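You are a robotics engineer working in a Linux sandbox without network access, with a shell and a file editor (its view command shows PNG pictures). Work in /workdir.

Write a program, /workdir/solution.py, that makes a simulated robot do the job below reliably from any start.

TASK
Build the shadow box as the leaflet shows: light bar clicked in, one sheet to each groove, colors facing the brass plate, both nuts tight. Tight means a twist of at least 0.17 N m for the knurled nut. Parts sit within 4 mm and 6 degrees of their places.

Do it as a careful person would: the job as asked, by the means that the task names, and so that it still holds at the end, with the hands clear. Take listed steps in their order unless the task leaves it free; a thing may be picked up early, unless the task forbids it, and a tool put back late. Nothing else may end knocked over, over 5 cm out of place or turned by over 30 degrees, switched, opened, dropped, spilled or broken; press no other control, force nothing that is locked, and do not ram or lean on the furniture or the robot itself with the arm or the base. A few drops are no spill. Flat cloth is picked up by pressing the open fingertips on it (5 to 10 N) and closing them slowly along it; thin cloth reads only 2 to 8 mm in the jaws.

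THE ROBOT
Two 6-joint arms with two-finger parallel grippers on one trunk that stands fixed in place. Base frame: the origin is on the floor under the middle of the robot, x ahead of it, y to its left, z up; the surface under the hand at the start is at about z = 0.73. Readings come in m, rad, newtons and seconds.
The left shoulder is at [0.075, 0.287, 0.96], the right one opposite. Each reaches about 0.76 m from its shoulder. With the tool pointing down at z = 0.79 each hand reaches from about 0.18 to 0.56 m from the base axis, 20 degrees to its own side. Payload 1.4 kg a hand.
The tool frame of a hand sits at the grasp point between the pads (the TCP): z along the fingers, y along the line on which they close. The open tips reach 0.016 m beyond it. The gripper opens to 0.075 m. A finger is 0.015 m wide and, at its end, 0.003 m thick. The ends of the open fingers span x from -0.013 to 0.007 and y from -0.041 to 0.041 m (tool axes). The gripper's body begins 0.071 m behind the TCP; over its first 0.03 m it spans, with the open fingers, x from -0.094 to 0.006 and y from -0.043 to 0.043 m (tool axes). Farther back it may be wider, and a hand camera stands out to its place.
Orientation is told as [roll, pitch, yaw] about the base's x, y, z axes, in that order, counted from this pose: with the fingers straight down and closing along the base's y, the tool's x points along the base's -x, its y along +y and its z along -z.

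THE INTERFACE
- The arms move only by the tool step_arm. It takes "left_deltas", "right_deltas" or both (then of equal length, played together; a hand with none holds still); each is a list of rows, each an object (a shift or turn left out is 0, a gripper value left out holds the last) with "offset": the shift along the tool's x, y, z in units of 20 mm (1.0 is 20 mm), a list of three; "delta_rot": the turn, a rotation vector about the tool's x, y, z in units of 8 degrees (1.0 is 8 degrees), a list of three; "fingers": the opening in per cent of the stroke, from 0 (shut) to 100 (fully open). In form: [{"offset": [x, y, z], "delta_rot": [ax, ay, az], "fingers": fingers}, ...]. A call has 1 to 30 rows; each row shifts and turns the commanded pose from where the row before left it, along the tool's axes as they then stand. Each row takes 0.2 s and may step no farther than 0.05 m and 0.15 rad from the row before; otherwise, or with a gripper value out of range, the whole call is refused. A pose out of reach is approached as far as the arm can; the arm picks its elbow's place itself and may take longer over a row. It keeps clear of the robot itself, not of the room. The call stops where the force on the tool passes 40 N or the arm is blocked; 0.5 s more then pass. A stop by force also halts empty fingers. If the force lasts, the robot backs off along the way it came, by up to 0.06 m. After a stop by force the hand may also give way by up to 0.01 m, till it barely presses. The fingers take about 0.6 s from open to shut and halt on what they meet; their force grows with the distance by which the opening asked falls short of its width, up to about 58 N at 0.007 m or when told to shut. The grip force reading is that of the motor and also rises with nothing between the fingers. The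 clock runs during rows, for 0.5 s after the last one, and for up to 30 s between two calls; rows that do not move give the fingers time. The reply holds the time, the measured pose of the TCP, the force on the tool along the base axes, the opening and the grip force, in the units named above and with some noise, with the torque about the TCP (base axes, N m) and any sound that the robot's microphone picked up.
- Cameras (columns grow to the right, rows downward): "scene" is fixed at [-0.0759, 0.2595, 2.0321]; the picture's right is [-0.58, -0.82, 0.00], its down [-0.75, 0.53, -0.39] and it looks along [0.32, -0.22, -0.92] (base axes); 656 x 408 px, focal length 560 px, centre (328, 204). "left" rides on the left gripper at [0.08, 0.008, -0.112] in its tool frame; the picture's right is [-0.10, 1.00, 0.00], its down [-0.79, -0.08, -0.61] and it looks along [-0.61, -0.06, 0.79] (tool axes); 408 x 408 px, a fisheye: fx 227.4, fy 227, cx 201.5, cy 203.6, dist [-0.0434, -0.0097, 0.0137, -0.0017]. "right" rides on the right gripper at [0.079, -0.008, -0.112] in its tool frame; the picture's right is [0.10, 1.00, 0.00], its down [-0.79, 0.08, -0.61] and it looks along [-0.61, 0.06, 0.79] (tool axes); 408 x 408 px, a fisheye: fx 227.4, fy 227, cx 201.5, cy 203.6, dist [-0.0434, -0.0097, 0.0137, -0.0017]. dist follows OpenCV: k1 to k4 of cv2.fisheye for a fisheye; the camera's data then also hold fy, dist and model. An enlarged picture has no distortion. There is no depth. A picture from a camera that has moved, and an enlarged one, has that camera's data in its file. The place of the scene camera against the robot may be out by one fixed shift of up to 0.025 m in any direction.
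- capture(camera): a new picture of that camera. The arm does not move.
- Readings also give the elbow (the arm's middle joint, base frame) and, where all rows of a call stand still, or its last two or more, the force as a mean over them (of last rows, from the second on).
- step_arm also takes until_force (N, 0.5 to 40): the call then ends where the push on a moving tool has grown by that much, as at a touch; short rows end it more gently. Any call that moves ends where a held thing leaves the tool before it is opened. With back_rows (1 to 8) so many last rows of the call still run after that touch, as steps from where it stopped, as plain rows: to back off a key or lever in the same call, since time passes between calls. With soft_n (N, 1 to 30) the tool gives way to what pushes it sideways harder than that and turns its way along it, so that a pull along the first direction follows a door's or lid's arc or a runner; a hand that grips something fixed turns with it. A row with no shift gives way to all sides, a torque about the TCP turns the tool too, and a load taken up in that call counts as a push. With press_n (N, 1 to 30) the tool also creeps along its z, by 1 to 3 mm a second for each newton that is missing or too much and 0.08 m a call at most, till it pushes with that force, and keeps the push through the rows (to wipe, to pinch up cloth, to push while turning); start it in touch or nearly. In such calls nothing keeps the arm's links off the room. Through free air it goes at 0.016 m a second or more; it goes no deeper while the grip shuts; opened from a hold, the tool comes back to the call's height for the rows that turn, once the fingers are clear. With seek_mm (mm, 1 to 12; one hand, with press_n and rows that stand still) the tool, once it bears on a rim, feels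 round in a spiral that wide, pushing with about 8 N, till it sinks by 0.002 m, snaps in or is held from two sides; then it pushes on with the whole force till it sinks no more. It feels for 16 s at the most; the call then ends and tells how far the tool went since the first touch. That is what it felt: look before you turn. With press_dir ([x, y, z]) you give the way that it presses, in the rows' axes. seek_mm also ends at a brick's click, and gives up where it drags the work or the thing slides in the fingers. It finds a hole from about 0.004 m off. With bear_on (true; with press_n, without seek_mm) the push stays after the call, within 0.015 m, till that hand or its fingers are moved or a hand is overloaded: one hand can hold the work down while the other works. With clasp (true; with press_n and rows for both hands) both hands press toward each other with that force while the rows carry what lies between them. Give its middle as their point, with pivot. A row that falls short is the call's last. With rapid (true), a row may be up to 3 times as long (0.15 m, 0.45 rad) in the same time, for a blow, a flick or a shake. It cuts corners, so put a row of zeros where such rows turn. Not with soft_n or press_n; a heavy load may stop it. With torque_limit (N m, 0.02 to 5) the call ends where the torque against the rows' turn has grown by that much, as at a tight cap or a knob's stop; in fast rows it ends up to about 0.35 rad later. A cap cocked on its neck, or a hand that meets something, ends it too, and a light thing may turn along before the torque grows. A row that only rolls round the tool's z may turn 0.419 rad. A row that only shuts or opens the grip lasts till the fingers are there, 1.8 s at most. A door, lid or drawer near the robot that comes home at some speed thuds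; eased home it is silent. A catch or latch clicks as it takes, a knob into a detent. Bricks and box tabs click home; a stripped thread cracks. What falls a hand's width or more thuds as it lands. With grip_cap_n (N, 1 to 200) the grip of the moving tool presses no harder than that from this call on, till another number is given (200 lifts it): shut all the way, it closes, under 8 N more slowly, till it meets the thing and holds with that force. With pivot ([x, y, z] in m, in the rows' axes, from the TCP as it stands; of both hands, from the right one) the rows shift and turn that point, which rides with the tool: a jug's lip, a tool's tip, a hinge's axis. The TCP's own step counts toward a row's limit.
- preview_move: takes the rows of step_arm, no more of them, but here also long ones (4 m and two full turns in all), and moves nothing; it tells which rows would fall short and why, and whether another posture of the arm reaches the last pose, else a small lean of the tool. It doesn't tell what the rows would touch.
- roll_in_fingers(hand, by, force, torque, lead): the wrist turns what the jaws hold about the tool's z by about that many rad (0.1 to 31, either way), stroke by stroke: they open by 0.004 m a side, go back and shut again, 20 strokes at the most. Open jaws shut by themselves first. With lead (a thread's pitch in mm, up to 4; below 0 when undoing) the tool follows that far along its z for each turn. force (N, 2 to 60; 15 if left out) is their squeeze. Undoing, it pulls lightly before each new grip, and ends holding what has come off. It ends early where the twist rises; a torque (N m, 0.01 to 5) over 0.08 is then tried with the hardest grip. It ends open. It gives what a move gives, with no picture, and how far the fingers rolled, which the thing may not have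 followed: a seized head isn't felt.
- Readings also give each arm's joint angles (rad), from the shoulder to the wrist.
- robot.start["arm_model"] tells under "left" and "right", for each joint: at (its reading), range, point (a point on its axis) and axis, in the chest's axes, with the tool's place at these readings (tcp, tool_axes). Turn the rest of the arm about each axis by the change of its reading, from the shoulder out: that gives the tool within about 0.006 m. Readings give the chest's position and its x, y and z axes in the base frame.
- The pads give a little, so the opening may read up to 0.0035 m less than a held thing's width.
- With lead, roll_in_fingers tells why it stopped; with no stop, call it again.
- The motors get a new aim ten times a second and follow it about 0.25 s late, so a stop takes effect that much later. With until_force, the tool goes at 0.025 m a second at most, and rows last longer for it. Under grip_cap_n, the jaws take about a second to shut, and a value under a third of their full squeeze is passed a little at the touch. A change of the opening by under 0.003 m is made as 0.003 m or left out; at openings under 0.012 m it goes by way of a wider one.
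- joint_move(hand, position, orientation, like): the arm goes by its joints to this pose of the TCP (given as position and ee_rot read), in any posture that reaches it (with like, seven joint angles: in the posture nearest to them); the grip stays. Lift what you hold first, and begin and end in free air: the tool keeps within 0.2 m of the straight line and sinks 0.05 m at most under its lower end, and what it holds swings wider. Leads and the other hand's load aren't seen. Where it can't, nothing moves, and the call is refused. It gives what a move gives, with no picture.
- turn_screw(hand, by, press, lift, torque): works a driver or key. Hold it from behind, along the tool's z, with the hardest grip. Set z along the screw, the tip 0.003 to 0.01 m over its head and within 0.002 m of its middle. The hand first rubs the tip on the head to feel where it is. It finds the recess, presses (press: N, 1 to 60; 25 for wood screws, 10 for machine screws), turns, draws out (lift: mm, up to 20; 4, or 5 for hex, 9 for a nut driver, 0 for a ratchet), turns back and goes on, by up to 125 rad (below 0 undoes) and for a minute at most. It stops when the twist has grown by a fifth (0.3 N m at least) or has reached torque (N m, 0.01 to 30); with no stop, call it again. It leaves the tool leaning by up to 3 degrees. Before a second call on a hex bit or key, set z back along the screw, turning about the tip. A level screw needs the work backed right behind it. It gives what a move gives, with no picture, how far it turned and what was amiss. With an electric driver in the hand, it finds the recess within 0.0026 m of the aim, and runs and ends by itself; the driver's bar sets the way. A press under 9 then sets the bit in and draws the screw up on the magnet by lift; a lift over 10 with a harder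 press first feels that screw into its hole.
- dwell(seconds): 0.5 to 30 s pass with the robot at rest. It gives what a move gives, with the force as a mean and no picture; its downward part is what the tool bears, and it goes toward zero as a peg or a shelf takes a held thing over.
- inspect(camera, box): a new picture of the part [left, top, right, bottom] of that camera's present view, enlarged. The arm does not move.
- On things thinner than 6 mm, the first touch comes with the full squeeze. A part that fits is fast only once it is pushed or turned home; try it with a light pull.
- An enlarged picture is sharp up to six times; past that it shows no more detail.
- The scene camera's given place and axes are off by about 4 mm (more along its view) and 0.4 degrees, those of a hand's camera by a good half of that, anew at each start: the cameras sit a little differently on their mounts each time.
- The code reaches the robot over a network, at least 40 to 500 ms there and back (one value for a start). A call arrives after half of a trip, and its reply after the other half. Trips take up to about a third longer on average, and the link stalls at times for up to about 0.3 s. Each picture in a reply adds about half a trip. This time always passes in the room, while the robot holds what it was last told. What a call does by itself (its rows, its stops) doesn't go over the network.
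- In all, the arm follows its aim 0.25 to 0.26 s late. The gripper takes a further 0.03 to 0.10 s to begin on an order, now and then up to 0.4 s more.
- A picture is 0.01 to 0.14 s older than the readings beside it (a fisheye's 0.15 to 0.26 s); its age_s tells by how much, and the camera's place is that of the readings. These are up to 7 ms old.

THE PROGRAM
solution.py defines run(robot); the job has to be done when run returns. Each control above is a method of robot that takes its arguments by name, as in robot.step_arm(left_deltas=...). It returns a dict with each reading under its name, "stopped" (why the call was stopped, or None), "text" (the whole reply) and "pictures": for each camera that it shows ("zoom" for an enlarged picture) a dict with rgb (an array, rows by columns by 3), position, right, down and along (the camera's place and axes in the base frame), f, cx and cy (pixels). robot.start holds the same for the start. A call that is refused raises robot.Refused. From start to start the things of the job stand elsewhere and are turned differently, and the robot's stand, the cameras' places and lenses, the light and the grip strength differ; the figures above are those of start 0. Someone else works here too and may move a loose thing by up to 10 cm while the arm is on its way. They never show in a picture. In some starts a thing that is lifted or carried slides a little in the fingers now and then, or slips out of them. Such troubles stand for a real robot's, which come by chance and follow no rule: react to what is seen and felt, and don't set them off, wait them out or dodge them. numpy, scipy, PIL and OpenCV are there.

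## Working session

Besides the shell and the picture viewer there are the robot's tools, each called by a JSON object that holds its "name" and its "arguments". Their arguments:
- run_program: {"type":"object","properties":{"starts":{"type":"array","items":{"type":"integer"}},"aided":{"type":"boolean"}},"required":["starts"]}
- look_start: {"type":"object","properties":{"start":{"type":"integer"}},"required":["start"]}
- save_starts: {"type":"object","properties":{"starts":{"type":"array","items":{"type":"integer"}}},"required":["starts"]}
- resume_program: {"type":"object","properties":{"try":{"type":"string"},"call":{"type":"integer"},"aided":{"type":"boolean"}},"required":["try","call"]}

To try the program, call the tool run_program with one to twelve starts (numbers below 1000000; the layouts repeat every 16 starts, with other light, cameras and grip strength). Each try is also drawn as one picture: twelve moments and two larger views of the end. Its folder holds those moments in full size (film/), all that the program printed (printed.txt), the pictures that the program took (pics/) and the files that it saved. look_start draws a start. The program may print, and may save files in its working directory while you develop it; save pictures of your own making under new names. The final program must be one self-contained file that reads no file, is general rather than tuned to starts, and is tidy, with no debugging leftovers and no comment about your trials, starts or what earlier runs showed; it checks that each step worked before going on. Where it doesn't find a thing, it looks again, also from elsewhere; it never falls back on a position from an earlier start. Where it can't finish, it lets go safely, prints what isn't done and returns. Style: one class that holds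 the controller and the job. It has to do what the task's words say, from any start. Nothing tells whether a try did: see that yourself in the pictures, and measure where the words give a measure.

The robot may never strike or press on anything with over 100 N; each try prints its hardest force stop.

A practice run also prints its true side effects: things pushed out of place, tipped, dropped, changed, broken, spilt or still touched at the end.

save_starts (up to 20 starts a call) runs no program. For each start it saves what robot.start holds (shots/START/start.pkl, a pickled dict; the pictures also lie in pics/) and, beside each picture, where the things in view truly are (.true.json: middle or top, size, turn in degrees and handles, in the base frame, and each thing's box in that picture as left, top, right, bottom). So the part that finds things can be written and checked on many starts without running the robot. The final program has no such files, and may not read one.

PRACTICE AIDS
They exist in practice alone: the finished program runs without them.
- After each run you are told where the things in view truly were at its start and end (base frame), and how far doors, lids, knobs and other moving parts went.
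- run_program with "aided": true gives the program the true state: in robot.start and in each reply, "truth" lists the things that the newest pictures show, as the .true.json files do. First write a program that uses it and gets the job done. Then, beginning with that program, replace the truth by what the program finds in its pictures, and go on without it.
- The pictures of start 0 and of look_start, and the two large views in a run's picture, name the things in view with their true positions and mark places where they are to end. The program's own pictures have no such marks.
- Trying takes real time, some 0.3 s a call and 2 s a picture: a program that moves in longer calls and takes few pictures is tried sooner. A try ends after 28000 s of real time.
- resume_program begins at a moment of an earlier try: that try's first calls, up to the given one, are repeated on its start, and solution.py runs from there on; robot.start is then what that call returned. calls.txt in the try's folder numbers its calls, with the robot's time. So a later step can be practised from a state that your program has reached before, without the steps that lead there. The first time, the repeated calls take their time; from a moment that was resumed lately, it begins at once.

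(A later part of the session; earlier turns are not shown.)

{"name": "run_program", "arguments": {"starts": [147,148,149,150,151,152,153,154,155,156,157,158]}}

```text
start 147: the program ran to its end; ended at 1704 s after 782 calls; force stops 0; side effects: none; picture: runs/079_start147/film.png
truly, at the start (base frame, m): shadow box plinth middle [0.367, -0.042, 0.813], turned 25.0 degrees; grooved side middle [0.335, 0.145, 0.801], turned -90.0 degrees; grooved side middle [0.485, 0.145, 0.801], turned -90.0 degrees; rabbit paper-cut middle [0.412, 0.278, 0.791], turned -90.0 degrees; cat paper-cut middle [0.536, 0.278, 0.791], turned -90.0 degrees; squirrel paper-cut middle [0.288, 0.278, 0.791], turned -90.0 degrees; fir paper-cut middle [0.474, 0.278, 0.791], turned -90.0 degrees; moon paper-cut middle [0.349, 0.278, 0.791], turned -90.0 degrees; front pane middle [0.489, -0.35, 0.791], turned -90.0 degrees; back board middle [0.539, -0.35, 0.791], turned -90.0 degrees; shadow box lid middle [0.327, -0.35, 0.753], turned -90.0 degrees; light bar middle [0.434, -0.35, 0.744], turned -90.0 degrees; knurled nut middle [0.503, -0.236, 0.742], turned -97.0 degrees; knurled nut middle [0.434, -0.451, 0.742], turned 90.0 degrees; woodwork tray middle [0.41, -0.35, 0.742], turned -90.0 degrees; paper-cut tray middle [0.41, 0.24, 0.742], turned -90.0 degrees
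truly, at the end (base frame, m): shadow box plinth middle [0.288, -0.032, 0.813], turned -89.0 degrees; grooved side middle [0.287, 0.046, 0.805], turned -89.0 degrees; grooved side middle [0.289, -0.11, 0.805], turned 91.0 degrees; rabbit paper-cut middle [0.26, -0.033, 0.813], turned -89.0 degrees; cat paper-cut middle [0.274, -0.034, 0.813], turned -89.0 degrees; squirrel paper-cut middle [0.288, -0.032, 0.813], turned -89.0 degrees; fir paper-cut middle [0.302, -0.033, 0.813], turned -89.0 degrees; moon paper-cut middle [0.316, -0.032, 0.813], turned -89.0 degrees; front pane middle [0.246, -0.03, 0.813], turned -89.0 degrees; shadow box lid middle [0.288, -0.032, 0.889], turned -89.0 degrees; knurled nut middle [0.286, 0.067, 0.89], turned 179.0 degrees; knurled nut middle [0.289, -0.131, 0.89], turned 76.0 degrees; woodwork tray middle [0.41, -0.35, 0.742], turned -90.0 degrees; paper-cut tray middle [0.41, 0.24, 0.742], turned -90.0 degrees
The shadow box is built.

start 148: the program ran to its end; ended at 1746 s after 839 calls; force stops 0; side effects: none; picture: runs/079_start148/film.png
truly, at the start (base frame, m): shadow box plinth middle [0.405, 0.001, 0.813], turned 42.0 degrees; grooved side middle [0.385, 0.195, 0.801], turned -90.0 degrees; grooved side middle [0.535, 0.195, 0.801], turned -90.0 degrees; rabbit paper-cut middle [0.462, 0.328, 0.791], turned -90.0 degrees; cat paper-cut middle [0.586, 0.328, 0.791], turned -90.0 degrees; squirrel paper-cut middle [0.338, 0.328, 0.791], turned -90.0 degrees; fir paper-cut middle [0.524, 0.328, 0.791], turned -90.0 degrees; moon paper-cut middle [0.399, 0.328, 0.791], turned -90.0 degrees; front pane middle [0.536, -0.3, 0.791], turned -90.0 degrees; back board middle [0.586, -0.3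, 0.791], turned -90.0 degrees; shadow box lid middle [0.377, -0.3, 0.753], turned -90.0 degrees; light bar middle [0.484, -0.3, 0.744], turned -90.0 degrees; knurled nut middle [0.499, -0.186, 0.742], turned -105.0 degrees; knurled nut middle [0.484, -0.401, 0.742], turned 90.0 degrees; woodwork tray middle [0.46, -0.3, 0.742], turned -90.0 degrees; paper-cut tray middle [0.46, 0.29, 0.742], turned -90.0 degrees
truly, at the end (base frame, m): shadow box plinth middle [0.331, 0.0, 0.813], turned -89.0 degrees; grooved side middle [0.33, 0.078, 0.805], turned -89.0 degrees; grooved side middle [0.332, -0.078, 0.805], turned 91.0 degrees; rabbit paper-cut middle [0.303, 0.0, 0.813], turned -89.0 degrees; cat paper-cut middle [0.317, -0.003, 0.813], turned -89.0 degrees; squirrel paper-cut middle [0.331, 0.0, 0.813], turned -89.0 degrees; fir paper-cut middle [0.345, 0.001, 0.813], turned -89.0 degrees; moon paper-cut middle [0.36, 0.0, 0.813], turned -89.0 degrees; front pane middle [0.289, 0.0, 0.813], turned -89.0 degrees; back board middle [0.373, 0.002, 0.813], turned -89.0 degrees; shadow box lid middle [0.331, 0.0, 0.889], turned -89.0 degrees; knurled nut middle [0.332, -0.099, 0.89], turned -28.0 degrees; knurled nut middle [0.33, 0.099, 0.89], turned -7.0 degrees; paper-cut tray middle [0.457, 0.289, 0.742], turned -90.0 degrees; woodwork tray middle [0.453, -0.298, 0.742], turned -90.0 degrees
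The shadow box is built.

start 149: the program ran to its end; ended at 2029 s after 847 calls; force stops 0; side effects: none; picture: runs/079_start149/film.png
truly, at the start (base frame, m): shadow box plinth middle [0.32, -0.131, 0.813], turned -32.0 degrees; grooved side middle [0.285, 0.095, 0.801], turned -90.0 degrees; grooved side middle [0.435, 0.095, 0.801], turned -90.0 degrees; rabbit paper-cut middle [0.362, 0.228, 0.791], turned -90.0 degrees; cat paper-cut middle [0.486, 0.228, 0.791], turned -90.0 degrees; squirrel paper-cut middle [0.238, 0.228, 0.791], turned -90.0 degrees; fir paper-cut middle [0.424, 0.228, 0.791], turned -90.0 degrees; moon paper-cut middle [0.299, 0.228, 0.791], turned -90.0 degrees; front pane middle [0.436, -0.4, 0.791], turned -90.0 degrees; back board middle [0.486, -0.4, 0.791], turned -90.0 degrees; shadow box lid middle [0.277, -0.4, 0.753], turned -90.0 degrees; light bar middle [0.384, -0.4, 0.744], turned -90.0 degrees; knurled nut middle [0.384, -0.299, 0.742], turned 90.0 degrees; knurled nut middle [0.375, -0.514, 0.742], turned 14.0 degrees; woodwork tray middle [0.36, -0.4, 0.742], turned -90.0 degrees; paper-cut tray middle [0.36, 0.19, 0.742], turned -90.0 degrees
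truly, at the end (base frame, m): shadow box plinth middle [0.279, -0.083, 0.813], turned -91.0 degrees; grooved side middle [0.28, -0.005, 0.805], turned -91.0 degrees; grooved side middle [0.278, -0.161, 0.805], turned 89.0 degrees; rabbit paper-cut middle [0.251, -0.081, 0.813], turned -91.0 degrees; cat paper-cut middle [0.265, -0.082, 0.813], turned -91.0 degrees; squirrel paper-cut middle [0.279, -0.084, 0.813], turned -91.0 degrees; fir paper-cut middle [0.293, -0.083, 0.813], turned -91.0 degrees; moon paper-cut middle [0.307, -0.084, 0.813], turned -91.0 degrees; front pane middle [0.237, -0.083, 0.813], turned -91.0 degrees; shadow box lid middle [0.279, -0.083, 0.889], turned -91.0 degrees; knurled nut middle [0.278, -0.182, 0.89], turned 40.0 degrees; woodwork tray middle [0.36, -0.4, 0.742], turned -90.0 degrees; paper-cut tray middle [0.36, 0.19, 0.742], turned -90.0 degrees
The shadow box is built.

start 150: the program ran to its end; ended at 1572 s after 760 calls; force stops 0; side effects: none; picture: runs/079_start150/film.png
truly, at the start (base frame, m): shadow box plinth middle [0.401, 0.011, 0.813], turned -28.0 degrees; grooved side middle [0.335, 0.195, 0.801], turned -90.0 degrees; grooved side middle [0.485, 0.195, 0.801], turned -90.0 degrees; rabbit paper-cut middle [0.412, 0.328, 0.791], turned -90.0 degrees; cat paper-cut middle [0.536, 0.328, 0.791], turned -90.0 degrees; squirrel paper-cut middle [0.288, 0.328, 0.791], turned -90.0 degrees; fir paper-cut middle [0.474, 0.328, 0.791], turned -90.0 degrees; moon paper-cut middle [0.349, 0.328, 0.791], turned -90.0 degrees; front pane middle [0.487, -0.3, 0.791], turned -89.0 degrees; back board middle [0.537, -0.299, 0.791], turned -89.0 degrees; shadow box lid middle [0.324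, -0.304, 0.753], turned -89.0 degrees; light bar middle [0.431, -0.302, 0.744], turned -89.0 degrees; knurled nut middle [0.469, -0.193, 0.742], turned -141.0 degrees; knurled nut middle [0.433, -0.403, 0.742], turned 91.0 degrees; paper-cut tray middle [0.41, 0.29, 0.742], turned -90.0 degrees; woodwork tray middle [0.407, -0.302, 0.742], turned -89.0 degrees
truly, at the end (base frame, m): shadow box plinth middle [0.297, -0.001, 0.813], turned -89.0 degrees; grooved side middle [0.296, 0.077, 0.805], turned -89.0 degrees; grooved side middle [0.298, -0.079, 0.805], turned 91.0 degrees; rabbit paper-cut middle [0.269, -0.002, 0.813], turned -89.0 degrees; cat paper-cut middle [0.283, -0.001, 0.813], turned -89.0 degrees; squirrel paper-cut middle [0.297, 0.001, 0.813], turned -89.0 degrees; fir paper-cut middle [0.311, -0.001, 0.813], turned -89.0 degrees; moon paper-cut middle [0.325, -0.001, 0.813], turned -89.0 degrees; front pane middle [0.255, 0.0, 0.813], turned -89.0 degrees; shadow box lid middle [0.297, -0.001, 0.889], turned -89.0 degrees; knurled nut middle [0.296, 0.098, 0.89], turned -177.0 degrees; knurled nut middle [0.298, -0.1, 0.89], turned 25.0 degrees; woodwork tray middle [0.407, -0.302, 0.742], turned -89.0 degrees; paper-cut tray middle [0.41, 0.29, 0.742], turned -90.0 degrees
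The shadow box is built.

start 151: the program ran to its end; ended at 1736 s after 920 calls; force stops 0; side effects: none; picture: runs/079_start151/film.png
truly, at the start (base frame, m): shadow box plinth middle [0.451, -0.071, 0.813], turned 87.0 degrees; grooved side middle [0.331, 0.113, 0.801], turned -86.0 degrees; grooved side middle [0.481, 0.123, 0.801], turned -86.0 degrees; rabbit paper-cut middle [0.399, 0.251, 0.791], turned -86.0 degrees; cat paper-cut middle [0.523, 0.26, 0.791], turned -86.0 degrees; squirrel paper-cut middle [0.275, 0.242, 0.791], turned -86.0 degrees; fir paper-cut middle [0.461, 0.255, 0.791], turned -86.0 degrees; moon paper-cut middle [0.336, 0.247, 0.791], turned -86.0 degrees; front pane middle [0.489, -0.4, 0.791], turned -90.0 degrees; back board middle [0.539, -0.4, 0.791], turned -90.0 degrees; shadow box lid middle [0.327, -0.4, 0.753], turned -90.0 degrees; light bar middle [0.434, -0.4, 0.744], turned -90.0 degrees; knurled nut middle [0.529, -0.293, 0.742], turned 24.0 degrees; knurled nut middle [0.464, -0.299, 0.742], turned 4.0 degrees; paper-cut tray middle [0.399, 0.213, 0.742], turned -86.0 degrees; woodwork tray middle [0.41, -0.4, 0.742], turned -90.0 degrees
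truly, at the end (base frame, m): shadow box plinth middle [0.282, -0.068, 0.813], turned -90.0 degrees; grooved side middle [0.282, 0.01, 0.805], turned -90.0 degrees; grooved side middle [0.283, -0.146, 0.805], turned 90.0 degrees; rabbit paper-cut middle [0.255, -0.067, 0.813], turned -90.0 degrees; front pane middle [0.24, -0.066, 0.813], turned -90.0 degrees; shadow box lid middle [0.282, -0.068, 0.889], turned -90.0 degrees; knurled nut middle [0.282, 0.031, 0.89], turned -53.0 degrees; knurled nut middle [0.283, -0.167, 0.89], turned -6.0 degrees; woodwork tray middle [0.41, -0.4, 0.742], turned -90.0 degrees; paper-cut tray middle [0.399, 0.213, 0.742], turned -86.0 degrees
Setback: the right arm has stopped: stopped in row 5 (right hand): the held thing left the tool; the commanded pose is now the measured one.
Setback: the right nut is not to be found.
The shadow box is built.

start 152: the program ran to its end; ended at 1659 s after 802 calls; force stops 0; side effects: none; picture: runs/079_start152/film.png
truly, at the start (base frame, m): shadow box plinth middle [0.328, -0.025, 0.813], turned 76.0 degrees; grooved side middle [0.28, 0.162, 0.801], turned -89.0 degrees; grooved side middle [0.43, 0.164, 0.801], turned -89.0 degrees; rabbit paper-cut middle [0.355, 0.296, 0.791], turned -89.0 degrees; cat paper-cut middle [0.479, 0.298, 0.791], turned -89.0 degrees; squirrel paper-cut middle [0.226, 0.294, 0.791], turned -89.0 degrees; fir paper-cut middle [0.417, 0.297, 0.791], turned -89.0 degrees; moon paper-cut middle [0.292, 0.295, 0.791], turned -89.0 degrees; front pane middle [0.439, -0.35, 0.791], turned -90.0 degrees; back board middle [0.489, -0.35, 0.791], turned -90.0 degrees; shadow box lid middle [0.277, -0.35, 0.753], turned -90.0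 degrees; light bar middle [0.384, -0.35, 0.744], turned -90.0 degrees; knurled nut middle [0.384, -0.249, 0.742], turned 90.0 degrees; knurled nut middle [0.455, -0.456, 0.742], turned 55.0 degrees; woodwork tray middle [0.36, -0.35, 0.742], turned -90.0 degrees; paper-cut tray middle [0.353, 0.258, 0.742], turned -89.0 degrees
truly, at the end (base frame, m): shadow box plinth middle [0.298, -0.027, 0.813], turned -90.0 degrees; grooved side middle [0.298, 0.051, 0.805], turned -90.0 degrees; grooved side middle [0.298, -0.105, 0.805], turned 90.0 degrees; rabbit paper-cut middle [0.27, -0.027, 0.813], turned -90.0 degrees; cat paper-cut middle [0.285, -0.028, 0.813], turned -90.0 degrees; squirrel paper-cut middle [0.298, -0.027, 0.813], turned -90.0 degrees; fir paper-cut middle [0.313, -0.027, 0.813], turned -90.0 degrees; moon paper-cut middle [0.326, -0.027, 0.813], turned -90.0 degrees; front pane middle [0.256, -0.027, 0.813], turned -90.0 degrees; shadow box lid middle [0.298, -0.026, 0.889], turned -90.0 degrees; knurled nut middle [0.298, -0.126, 0.89], turned 37.0 degrees; knurled nut middle [0.298, 0.072, 0.89], turned 8.0 degrees; woodwork tray middle [0.36, -0.35, 0.742], turned -90.0 degrees; paper-cut tray middle [0.353, 0.258, 0.742], turned -89.0 degrees
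The shadow box is built.

start 153: the program ran to its end; ended at 765 s after 560 calls; force stops 0; side effects: none; picture: runs/079_start153/film.png
truly, at the start (base frame, m): shadow box plinth middle [0.303, 0.01, 0.813], turned -6.0 degrees; grooved side middle [0.235, 0.195, 0.801], turned -90.0 degrees; grooved side middle [0.385, 0.195, 0.801], turned -90.0 degrees; rabbit paper-cut middle [0.312, 0.328, 0.791], turned -90.0 degrees; cat paper-cut middle [0.436, 0.328, 0.791], turned -90.0 degrees; squirrel paper-cut middle [0.188, 0.328, 0.791], turned -90.0 degrees; fir paper-cut middle [0.374, 0.328, 0.791], turned -90.0 degrees; moon paper-cut middle [0.249, 0.328, 0.791], turned -90.0 degrees; front pane middle [0.385, -0.288, 0.791], turned -90.0 degrees; back board middle [0.435, -0.289, 0.791], turned -90.0 degrees; shadow box lid middle [0.222, -0.287, 0.753], turned -90.0 degrees; light bar middle [0.315, -0.265, 0.739], turned 87.0 degrees; knurled nut middle [0.431, -0.402, 0.742], turned -17.0 degrees; knurled nut middle [0.328, -0.389, 0.742], turned 90.0 degrees; woodwork tray middle [0.305, -0.288, 0.742], turned -90.0 degrees; paper-cut tray middle [0.31, 0.29, 0.742], turned -90.0 degrees
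truly, at the end (base frame, m): shadow box plinth middle [0.28, 0.001, 0.813], turned -89.0 degrees; grooved side middle [0.235, 0.195, 0.801], turned -90.0 degrees; grooved side middle [0.382, 0.08, 0.758], turned 1.0 degrees; rabbit paper-cut middle [0.312, 0.328, 0.791], turned -90.0 degrees; cat paper-cut middle [0.436, 0.328, 0.791], turned -90.0 degrees; squirrel paper-cut middle [0.188, 0.328, 0.791], turned -90.0 degrees; fir paper-cut middle [0.374, 0.328, 0.791], turned -90.0 degrees; moon paper-cut middle [0.249, 0.328, 0.791], turned -90.0 degrees; front pane middle [0.385, -0.288, 0.791], turned -90.0 degrees; back board middle [0.435, -0.289, 0.791], turned -90.0 degrees; shadow box lid middle [0.222, -0.287, 0.753], turned -90.0 degrees; light bar middle [0.315, 0.001, 0.762], turned -89.0 degrees; knurled nut middle [0.431, -0.402, 0.742], turned -17.0 degrees; knurled nut middle [0.328, -0.389, 0.742], turned 90.0 degrees; paper-cut tray middle [0.31, 0.29, 0.742], turned -90.0 degrees; woodwork tray middle [0.305, -0.288, 0.742], turned -90.0 degrees
Setback: the right arm has stopped: stopped in row 5 (right hand): the held thing left the tool; the commanded pose is now the measured one.
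Setback: the right side is not where it was.
Setback: the fingers have missed the right side.
Setback: the fingers have missed the right side.
Setback: the fingers have missed the right side.
Not done: set in the right side, set in the left side, tell the sheets apart, slide in the back board, slide in the moon, slide in the fir, slide in the squirrel, slide in the cat, slide in the rabbit, slide in the front pane, put on the lid, start the right nut, run down the right nut, start the left nut, tighten the nuts, put the trays back.

start 154: the program ran to its end; ended at 356 s after 261 calls; force stops 0; side effects: none; picture: runs/079_start154/film.png
truly, at the start (base frame, m): shadow box plinth middle [0.48, -0.045, 0.813], turned 77.0 degrees; grooved side middle [0.385, 0.145, 0.801], turned -90.0 degrees; grooved side middle [0.535, 0.145, 0.801], turned -90.0 degrees; rabbit paper-cut middle [0.462, 0.278, 0.791], turned -90.0 degrees; cat paper-cut middle [0.586, 0.278, 0.791], turned -90.0 degrees; squirrel paper-cut middle [0.338, 0.278, 0.791], turned -90.0 degrees; fir paper-cut middle [0.524, 0.278, 0.791], turned -90.0 degrees; moon paper-cut middle [0.399, 0.278, 0.791], turned -90.0 degrees; front pane middle [0.539, -0.35, 0.791], turned -90.0 degrees; back board middle [0.589, -0.35, 0.791], turned -90.0 degrees; shadow box lid middle [0.377, -0.35, 0.753], turned -90.0 degrees; light bar middle [0.484, -0.35, 0.744], turned -90.0 degrees; knurled nut middle [0.559, -0.242, 0.742], turned -30.0 degrees; knurled nut middle [0.484, -0.451, 0.742], turned 90.0 degrees; woodwork tray middle [0.46, -0.35, 0.742], turned -90.0 degrees; paper-cut tray middle [0.46, 0.24, 0.742], turned -90.0 degrees
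truly, at the end (base frame, m): shadow box plinth middle [0.332, -0.032, 0.813], turned -88.0 degrees; grooved side middle [0.385, 0.145, 0.801], turned -90.0 degrees; grooved side middle [0.403, 0.038, 0.765], turned 6.0 degrees; rabbit paper-cut middle [0.462, 0.278, 0.791], turned -90.0 degrees; cat paper-cut middle [0.586, 0.278, 0.791], turned -90.0 degrees; squirrel paper-cut middle [0.338, 0.278, 0.791], turned -90.0 degrees; fir paper-cut middle [0.524, 0.278, 0.791], turned -90.0 degrees; moon paper-cut middle [0.399, 0.278, 0.791], turned -90.0 degrees; front pane middle [0.509, -0.354, 0.791], turned -91.0 degrees; back board middle [0.56, -0.354, 0.791], turned -91.0 degrees; shadow box lid middle [0.348, -0.352, 0.753], turned -91.0 degrees; light bar middle [0.367, -0.031, 0.762], turned 91.0 degrees; knurled nut middle [0.531, -0.246, 0.742], turned -31.0 degrees; knurled nut middle [0.454, -0.454, 0.742], turned 89.0 degrees; woodwork tray middle [0.431, -0.353, 0.742], turned -91.0 degrees; paper-cut tray middle [0.46, 0.24, 0.742], turned -90.0 degrees
Setback: the right side is not seen over its place.
Setback: the front of the plinth is not to be seen.
Setback: the front of the plinth is not to be seen.
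Setback: the front of the plinth is not to be seen.
Setback: the front of the plinth is not to be seen.
Not done: set in the right side, set in the left side, tell the sheets apart, slide in the back board, slide in the moon, slide in the fir, slide in the squirrel, slide in the cat, slide in the rabbit, slide in the front pane, put on the lid, start the right nut, run down the right nut, start the left nut, tighten the nuts, put the trays back.

start 155: the program ran to its end; ended at 1718 s after 856 calls; force stops 0; side effects: none; picture: runs/079_start155/film.png
truly, at the start (base frame, m): shadow box plinth middle [0.46, 0.08, 0.813], turned -168.0 degrees; grooved side middle [0.381, 0.257, 0.801], turned -90.0 degrees; grooved side middle [0.531, 0.258, 0.801], turned -90.0 degrees; rabbit paper-cut middle [0.457, 0.39, 0.791], turned -90.0 degrees; cat paper-cut middle [0.582, 0.391, 0.791], turned -90.0 degrees; squirrel paper-cut middle [0.334, 0.39, 0.791], turned -90.0 degrees; fir paper-cut middle [0.519, 0.391, 0.791], turned -90.0 degrees; moon paper-cut middle [0.395, 0.39, 0.791], turned -90.0 degrees; front pane middle [0.539, -0.25, 0.791], turned -90.0 degrees; back board middle [0.589, -0.25, 0.791], turned -90.0 degrees; shadow box lid middle [0.377, -0.25, 0.753], turned -90.0 degrees; light bar middle [0.484, -0.25, 0.744], turned -90.0 degrees; knurled nut middle [0.467, -0.145, 0.742], turned 157.0 degrees; knurled nut middle [0.513, -0.355, 0.742], turned 90.0 degrees; paper-cut tray middle [0.456, 0.352, 0.742], turned -90.0 degrees; woodwork tray middle [0.46, -0.25, 0.742], turned -90.0 degrees
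truly, at the end (base frame, m): shadow box plinth middle [0.329, 0.029, 0.813], turned -88.0 degrees; grooved side middle [0.327, 0.107, 0.805], turned -88.0 degrees; grooved side middle [0.332, -0.049, 0.805], turned 92.0 degrees; rabbit paper-cut middle [0.301, 0.03, 0.813], turned -88.0 degrees; cat paper-cut middle [0.316, 0.028, 0.813], turned -88.0 degrees; squirrel paper-cut middle [0.329, 0.03, 0.813], turned -88.0 degrees; fir paper-cut middle [0.343, 0.03, 0.813], turned -88.0 degrees; moon paper-cut middle [0.358, 0.03, 0.813], turned -88.0 degrees; front pane middle [0.287, 0.029, 0.813], turned -88.0 degrees; shadow box lid middle [0.33, 0.03, 0.889], turned -88.0 degrees; knurled nut middle [0.326, 0.128, 0.89], turned 103.0 degrees; knurled nut middle [0.332, -0.07, 0.89], turned 32.0 degrees; paper-cut tray middle [0.452, 0.349, 0.742], turned -91.0 degrees; woodwork tray middle [0.458, -0.248, 0.742], turned -90.0 degrees
The shadow box is built.

start 156: the program ran to its end; ended at 1591 s after 837 calls; force stops 0; side effects: none; picture: runs/079_start156/film.png
truly, at the start (base frame, m): shadow box plinth middle [0.488, -0.068, 0.813], turned 166.0 degrees; grooved side middle [0.435, 0.145, 0.801], turned -90.0 degrees; grooved side middle [0.585, 0.145, 0.801], turned -90.0 degrees; rabbit paper-cut middle [0.512, 0.278, 0.791], turned -90.0 degrees; cat paper-cut middle [0.636, 0.278, 0.791], turned -90.0 degrees; squirrel paper-cut middle [0.388, 0.278, 0.791], turned -90.0 degrees; fir paper-cut middle [0.574, 0.278, 0.791], turned -90.0 degrees; moon paper-cut middle [0.449, 0.278, 0.791], turned -90.0 degrees; front pane middle [0.589, -0.35, 0.791], turned -90.0 degrees; back board middle [0.639, -0.35, 0.791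], turned -90.0 degrees; shadow box lid middle [0.427, -0.35, 0.753], turned -90.0 degrees; light bar middle [0.534, -0.35, 0.744], turned -90.0 degrees; knurled nut middle [0.534, -0.249, 0.742], turned 90.0 degrees; knurled nut middle [0.608, -0.455, 0.742], turned 126.0 degrees; paper-cut tray middle [0.51, 0.24, 0.742], turned -90.0 degrees; woodwork tray middle [0.51, -0.35, 0.742], turned -90.0 degrees
truly, at the end (base frame, m): shadow box plinth middle [0.38, -0.03, 0.813], turned -90.0 degrees; grooved side middle [0.38, 0.047, 0.805], turned -90.0 degrees; grooved side middle [0.38, -0.109, 0.805], turned 90.0 degrees; rabbit paper-cut middle [0.352, -0.031, 0.813], turned -90.0 degrees; cat paper-cut middle [0.366, -0.032, 0.813], turned -90.0 degrees; squirrel paper-cut middle [0.38, -0.033, 0.813], turned -90.0 degrees; fir paper-cut middle [0.394, -0.031, 0.813], turned -90.0 degrees; moon paper-cut middle [0.409, -0.031, 0.813], turned -90.0 degrees; front pane middle [0.338, -0.029, 0.813], turned -90.0 degrees; back board middle [0.421, -0.031, 0.813], turned -90.0 degrees; shadow box lid middle [0.38, -0.031, 0.889], turned -90.0 degrees; knurled nut middle [0.379, -0.129, 0.89], turned 32.0 degrees; knurled nut middle [0.38, 0.069, 0.89], turned -61.0 degrees; woodwork tray middle [0.506, -0.35, 0.742], turned -90.0 degrees
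The shadow box is built.

start 157: the program ran to its end; ended at 1497 s after 772 calls; force stops 0; side effects: none; picture: runs/079_start157/film.png
truly, at the start (base frame, m): shadow box plinth middle [0.424, -0.09, 0.813], turned -104.0 degrees; grooved side middle [0.335, 0.095, 0.801], turned -90.0 degrees; grooved side middle [0.485, 0.095, 0.801], turned -90.0 degrees; rabbit paper-cut middle [0.412, 0.228, 0.791], turned -90.0 degrees; cat paper-cut middle [0.536, 0.228, 0.791], turned -90.0 degrees; squirrel paper-cut middle [0.288, 0.228, 0.791], turned -90.0 degrees; fir paper-cut middle [0.474, 0.228, 0.791], turned -90.0 degrees; moon paper-cut middle [0.349, 0.228, 0.791], turned -90.0 degrees; front pane middle [0.489, -0.4, 0.791], turned -90.0 degrees; back board middle [0.539, -0.4, 0.791], turned -90.0 degrees; shadow box lid middle [0.327, -0.4, 0.753], turned -90.0 degrees; light bar middle [0.434, -0.4, 0.744], turned -90.0 degrees; knurled nut middle [0.43, -0.289, 0.742], turned 80.0 degrees; knurled nut middle [0.456, -0.489, 0.742], turned 117.0 degrees; woodwork tray middle [0.41, -0.4, 0.742], turned -90.0 degrees; paper-cut tray middle [0.41, 0.19, 0.742], turned -90.0 degrees
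truly, at the end (base frame, m): shadow box plinth middle [0.29, -0.081, 0.813], turned -90.0 degrees; grooved side middle [0.291, -0.003, 0.805], turned -90.0 degrees; grooved side middle [0.289, -0.16, 0.805], turned 90.0 degrees; rabbit paper-cut middle [0.262, -0.08, 0.813], turned -90.0 degrees; cat paper-cut middle [0.276, -0.081, 0.813], turned -90.0 degrees; squirrel paper-cut middle [0.29, -0.082, 0.813], turned -90.0 degrees; fir paper-cut middle [0.304, -0.081, 0.813], turned -90.0 degrees; moon paper-cut middle [0.318, -0.083, 0.813], turned -90.0 degrees; front pane middle [0.248, -0.08, 0.813], turned -90.0 degrees; shadow box lid middle [0.29, -0.082, 0.889], turned -90.0 degrees; knurled nut middle [0.291, 0.018, 0.89], turned -35.0 degrees; knurled nut middle [0.289, -0.18, 0.89], turned 80.0 degrees; woodwork tray middle [0.41, -0.4, 0.742], turned -90.0 degrees; paper-cut tray middle [0.41, 0.19, 0.742], turned -90.0 degrees
The shadow box is built.

start 158: the program ran to its end; ended at 1777 s after 789 calls; force stops 0; side effects: none; picture: runs/079_start158/film.png
truly, at the start (base frame, m): shadow box plinth middle [0.379, -0.006, 0.813], turned 175.0 degrees; grooved side middle [0.284, 0.189, 0.801], turned -89.0 degrees; grooved side middle [0.434, 0.192, 0.801], turned -89.0 degrees; rabbit paper-cut middle [0.359, 0.323, 0.791], turned -89.0 degrees; cat paper-cut middle [0.483, 0.326, 0.791], turned -89.0 degrees; squirrel paper-cut middle [0.235, 0.32, 0.791], turned -89.0 degrees; fir paper-cut middle [0.421, 0.324, 0.791], turned -89.0 degrees; moon paper-cut middle [0.296, 0.322, 0.791], turned -89.0 degrees; front pane middle [0.433, -0.289, 0.791], turned -90.0 degrees; back board middle [0.483, -0.289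, 0.791], turned -90.0 degrees; shadow box lid middle [0.271, -0.289, 0.753], turned -90.0 degrees; light bar middle [0.378, -0.289, 0.744], turned -90.0 degrees; knurled nut middle [0.43, -0.178, 0.742], turned 145.0 degrees; knurled nut middle [0.378, -0.39, 0.742], turned 90.0 degrees; woodwork tray middle [0.354, -0.289, 0.742], turned -90.0 degrees; paper-cut tray middle [0.357, 0.285, 0.742], turned -89.0 degrees
truly, at the end (base frame, m): shadow box plinth middle [0.293, 0.001, 0.813], turned -90.0 degrees; grooved side middle [0.293, -0.076, 0.805], turned 90.0 degrees; front pane middle [0.251, 0.002, 0.813], turned -90.0 degrees; shadow box lid middle [0.293, 0.001, 0.889], turned -90.0 degrees; knurled nut middle [0.293, 0.1, 0.89], turned 58.0 degrees; knurled nut middle [0.294, -0.098, 0.89], turned 61.0 degrees; paper-cut tray middle [0.357, 0.285, 0.742], turned -89.0 degrees; woodwork tray middle [0.354, -0.289, 0.742], turned -90.0 degrees
Setback: the right nut is not where it was.
The shadow box is built.
```

```bash
cd /workdir && cat tmp/moves.py | head -40; cat tmp/seq.py | head -30; ls runs/079_start154 runs/079_start154/pics | head -30; tail -60 runs/079_start154/calls.txt | cut -c1-200
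```

```text
import glob,cv2,numpy as np,json,sys
d,a,b,n,c=sys.argv[1],*map(int,sys.argv[2:6])
fs=sorted(glob.glob(f'runs/{d.replace("_","_start")}/pics/*_zoom.png'),key=lambda f:int(f.split('/')[-1].split('_')[0]))
t=[];last=None;cnt=0
for k,f in enumerate(fs):
    p=np.array(json.load(open(f[:-3]+'json'))['position'])
    if last is None or np.linalg.norm(p-last)>.003: cnt=0
    cnt+=1;last=p
    if cnt<=1:t.append((k,f))
print(len(fs),len(t));out=[]
for k,f in t[a:b or None]:
    im=cv2.resize(cv2.imread(f),(n,n),interpolation=cv2.INTER_AREA);cv2.putText(im,'%d #%s'%(k,f.split('/')[-1][:-9]),(3,14),0,.45,(0,255,255),1);out.append(im)
out=out+[out[0]*0]*(-len(out)%c);cv2.imwrite('tmp/m.png',np.vstack([np.hstack(out[k:k+c]) for k in range(0,len(out),c)]))
import sys,glob,cv2,numpy as np
d,a,b,n,c=sys.argv[1],*map(int,sys.argv[2:6])
fs=sorted(glob.glob(f'runs/{d.replace("_","_start")}/pics/*.png'),key=lambda f:int(f.split('/')[-1].split('_')[0]))
fs=[f for f in fs if 'zoom' in f]
print(len(fs))
t=[]
for f in fs[a:b or None]:
    im=cv2.resize(cv2.imread(f),(n,n),interpolation=cv2.INTER_AREA);cv2.putText(im,f.split('/')[-1][:-9],(3,14),0,.45,(0,255,255),1);t.append(im)
t=t+[t[0]*0]*(-len(t)%c);cv2.imwrite('tmp/m.png',np.vstack([np.hstack(t[k:k+c]) for k in range(0,len(t),c)]))
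runs/079_start154:
calls.txt
film
film.png
pics
printed.txt
solution.py

runs/079_start154/pics:
000_left.json
000_left.png
000_right.json
000_right.png
000_scene.json
000_scene.png
002_zoom.json
002_zoom.png
006_zoom.json
006_zoom.png
012_right.json
012_right.png
013_zoom.json
013_zoom.png
014_zoom.json
014_zoom.png
018_zoom.json
018_zoom.png
019_zoom.json
019_zoom.png
020_zoom.json
202 258.0 s inspect
203 260.8 s step_arm
204 261.8 s step_arm
205 262.8 s step_arm
206 265.2 s step_arm
207 272.7 s step_arm
208 273.7 s step_arm
209 274.9 s step_arm
210 275.6 s inspect
211 278.2 s step_arm
212 278.3 s inspect
213 280.4 s step_arm
214 282.6 s step_arm
215 283.6 s step_arm
216 285.0 s step_arm
217 286.0 s step_arm
218 287.4 s step_arm
219 288.4 s step_arm
220 289.9 s step_arm
221 290.9 s step_arm
222 292.2 s step_arm
223 294.6 s step_arm
224 300.3 s step_arm
225 301.6 s step_arm
226 307.0 s step_arm
227 307.1 s inspect
228 309.5 s step_arm
229 309.6 s inspect
230 312.1 s step_arm
231 313.1 s step_arm
232 314.1 s step_arm
233 316.8 s step_arm
234 320.9 s step_arm
235 321.0 s inspect
236 322.7 s inspect
237 325.5 s step_arm
238 326.5 s step_arm
239 326.6 s capture
240 326.8 s inspect
241 328.3 s step_arm
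242 330.7 s step_arm
243 331.7 s step_arm
244 331.8 s capture
245 332.0 s inspect
246 333.1 s step_arm
247 335.4 s step_arm
248 336.4 s step_arm
249 336.5 s capture
250 336.6 s inspect
251 337.8 s step_arm
252 340.0 s step_arm
253 341.0 s step_arm
254 341.2 s capture
255 341.3 s inspect
256 342.5 s step_arm
257 346.8 s step_arm
258 347.8 s step_arm
259 350.0 s step_arm
260 355.5 s step_arm
261 356.3 s step_arm
```

View /workdir/runs/079_start154/film.png

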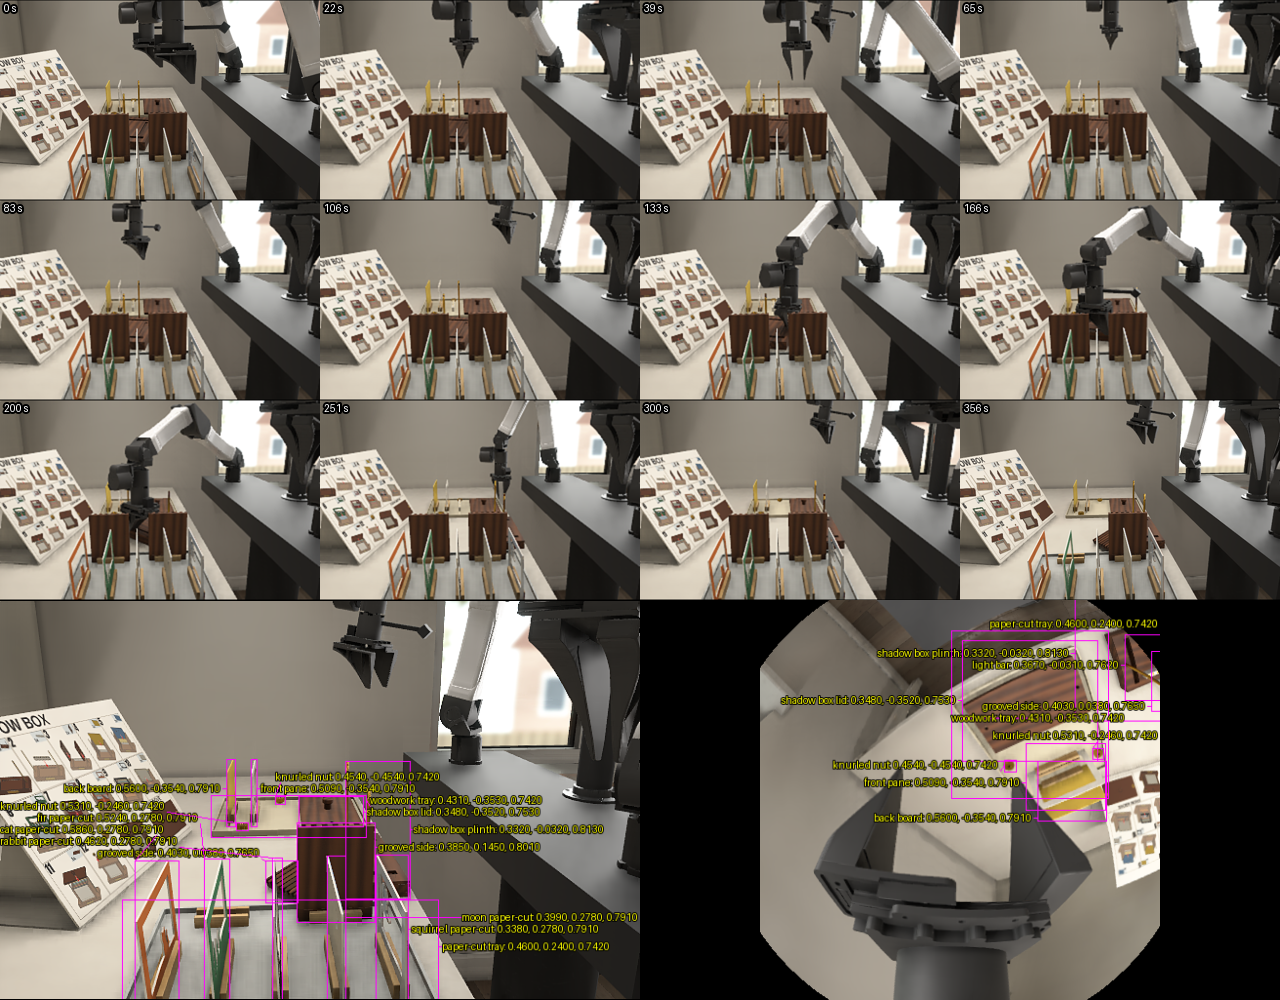

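```bash
cd /workdir && python3 - <<'E'
import cv2,numpy as np,glob
t=[]
for r,ns in (('154',(227,229,235,236,239,240)),):
  for n in ns:
    f=glob.glob(f'runs/079_start{r}/pics/{n:03d}_*.png')
    if not f: print('no',n); continue
    im=cv2.resize(cv2.imread(f[0]),(400,400),interpolation=cv2.INTER_AREA);cv2.putText(im,f[0].split('/')[-1],(3,14),0,.45,(0,255,255),1);t.append(im)
print(sorted(glob.glob('runs/079_start154/pics/*.png'))[-16:])
t+= [t[0]*0]*(-len(t)%3) if t else []
if t: cv2.imwrite('tmp/m.png',np.vstack([np.hstack(t[k:k+3]) for k in range(0,len(t),3)]))
E
python3 tmp/seq.py 079_154 -12 0 320 4
```

```text
no 227
no 229
no 235
no 236
no 239
no 240
['runs/079_start154/pics/232_zoom.png', 'runs/079_start154/pics/234_zoom.png', 'runs/079_start154/pics/243_zoom.png', 'runs/079_start154/pics/245_zoom.png', 'runs/079_start154/pics/262_zoom.png', 'runs/079_start154/pics/264_zoom.png', 'runs/079_start154/pics/271_zoom.png', 'runs/079_start154/pics/272_zoom.png', 'runs/079_start154/pics/275_right.png', 'runs/079_start154/pics/276_zoom.png', 'runs/079_start154/pics/280_right.png', 'runs/079_start154/pics/281_zoom.png', 'runs/079_start154/pics/286_right.png', 'runs/079_start154/pics/287_zoom.png', 'runs/079_start154/pics/291_right.png', 'runs/079_start154/pics/292_zoom.png']
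97
```

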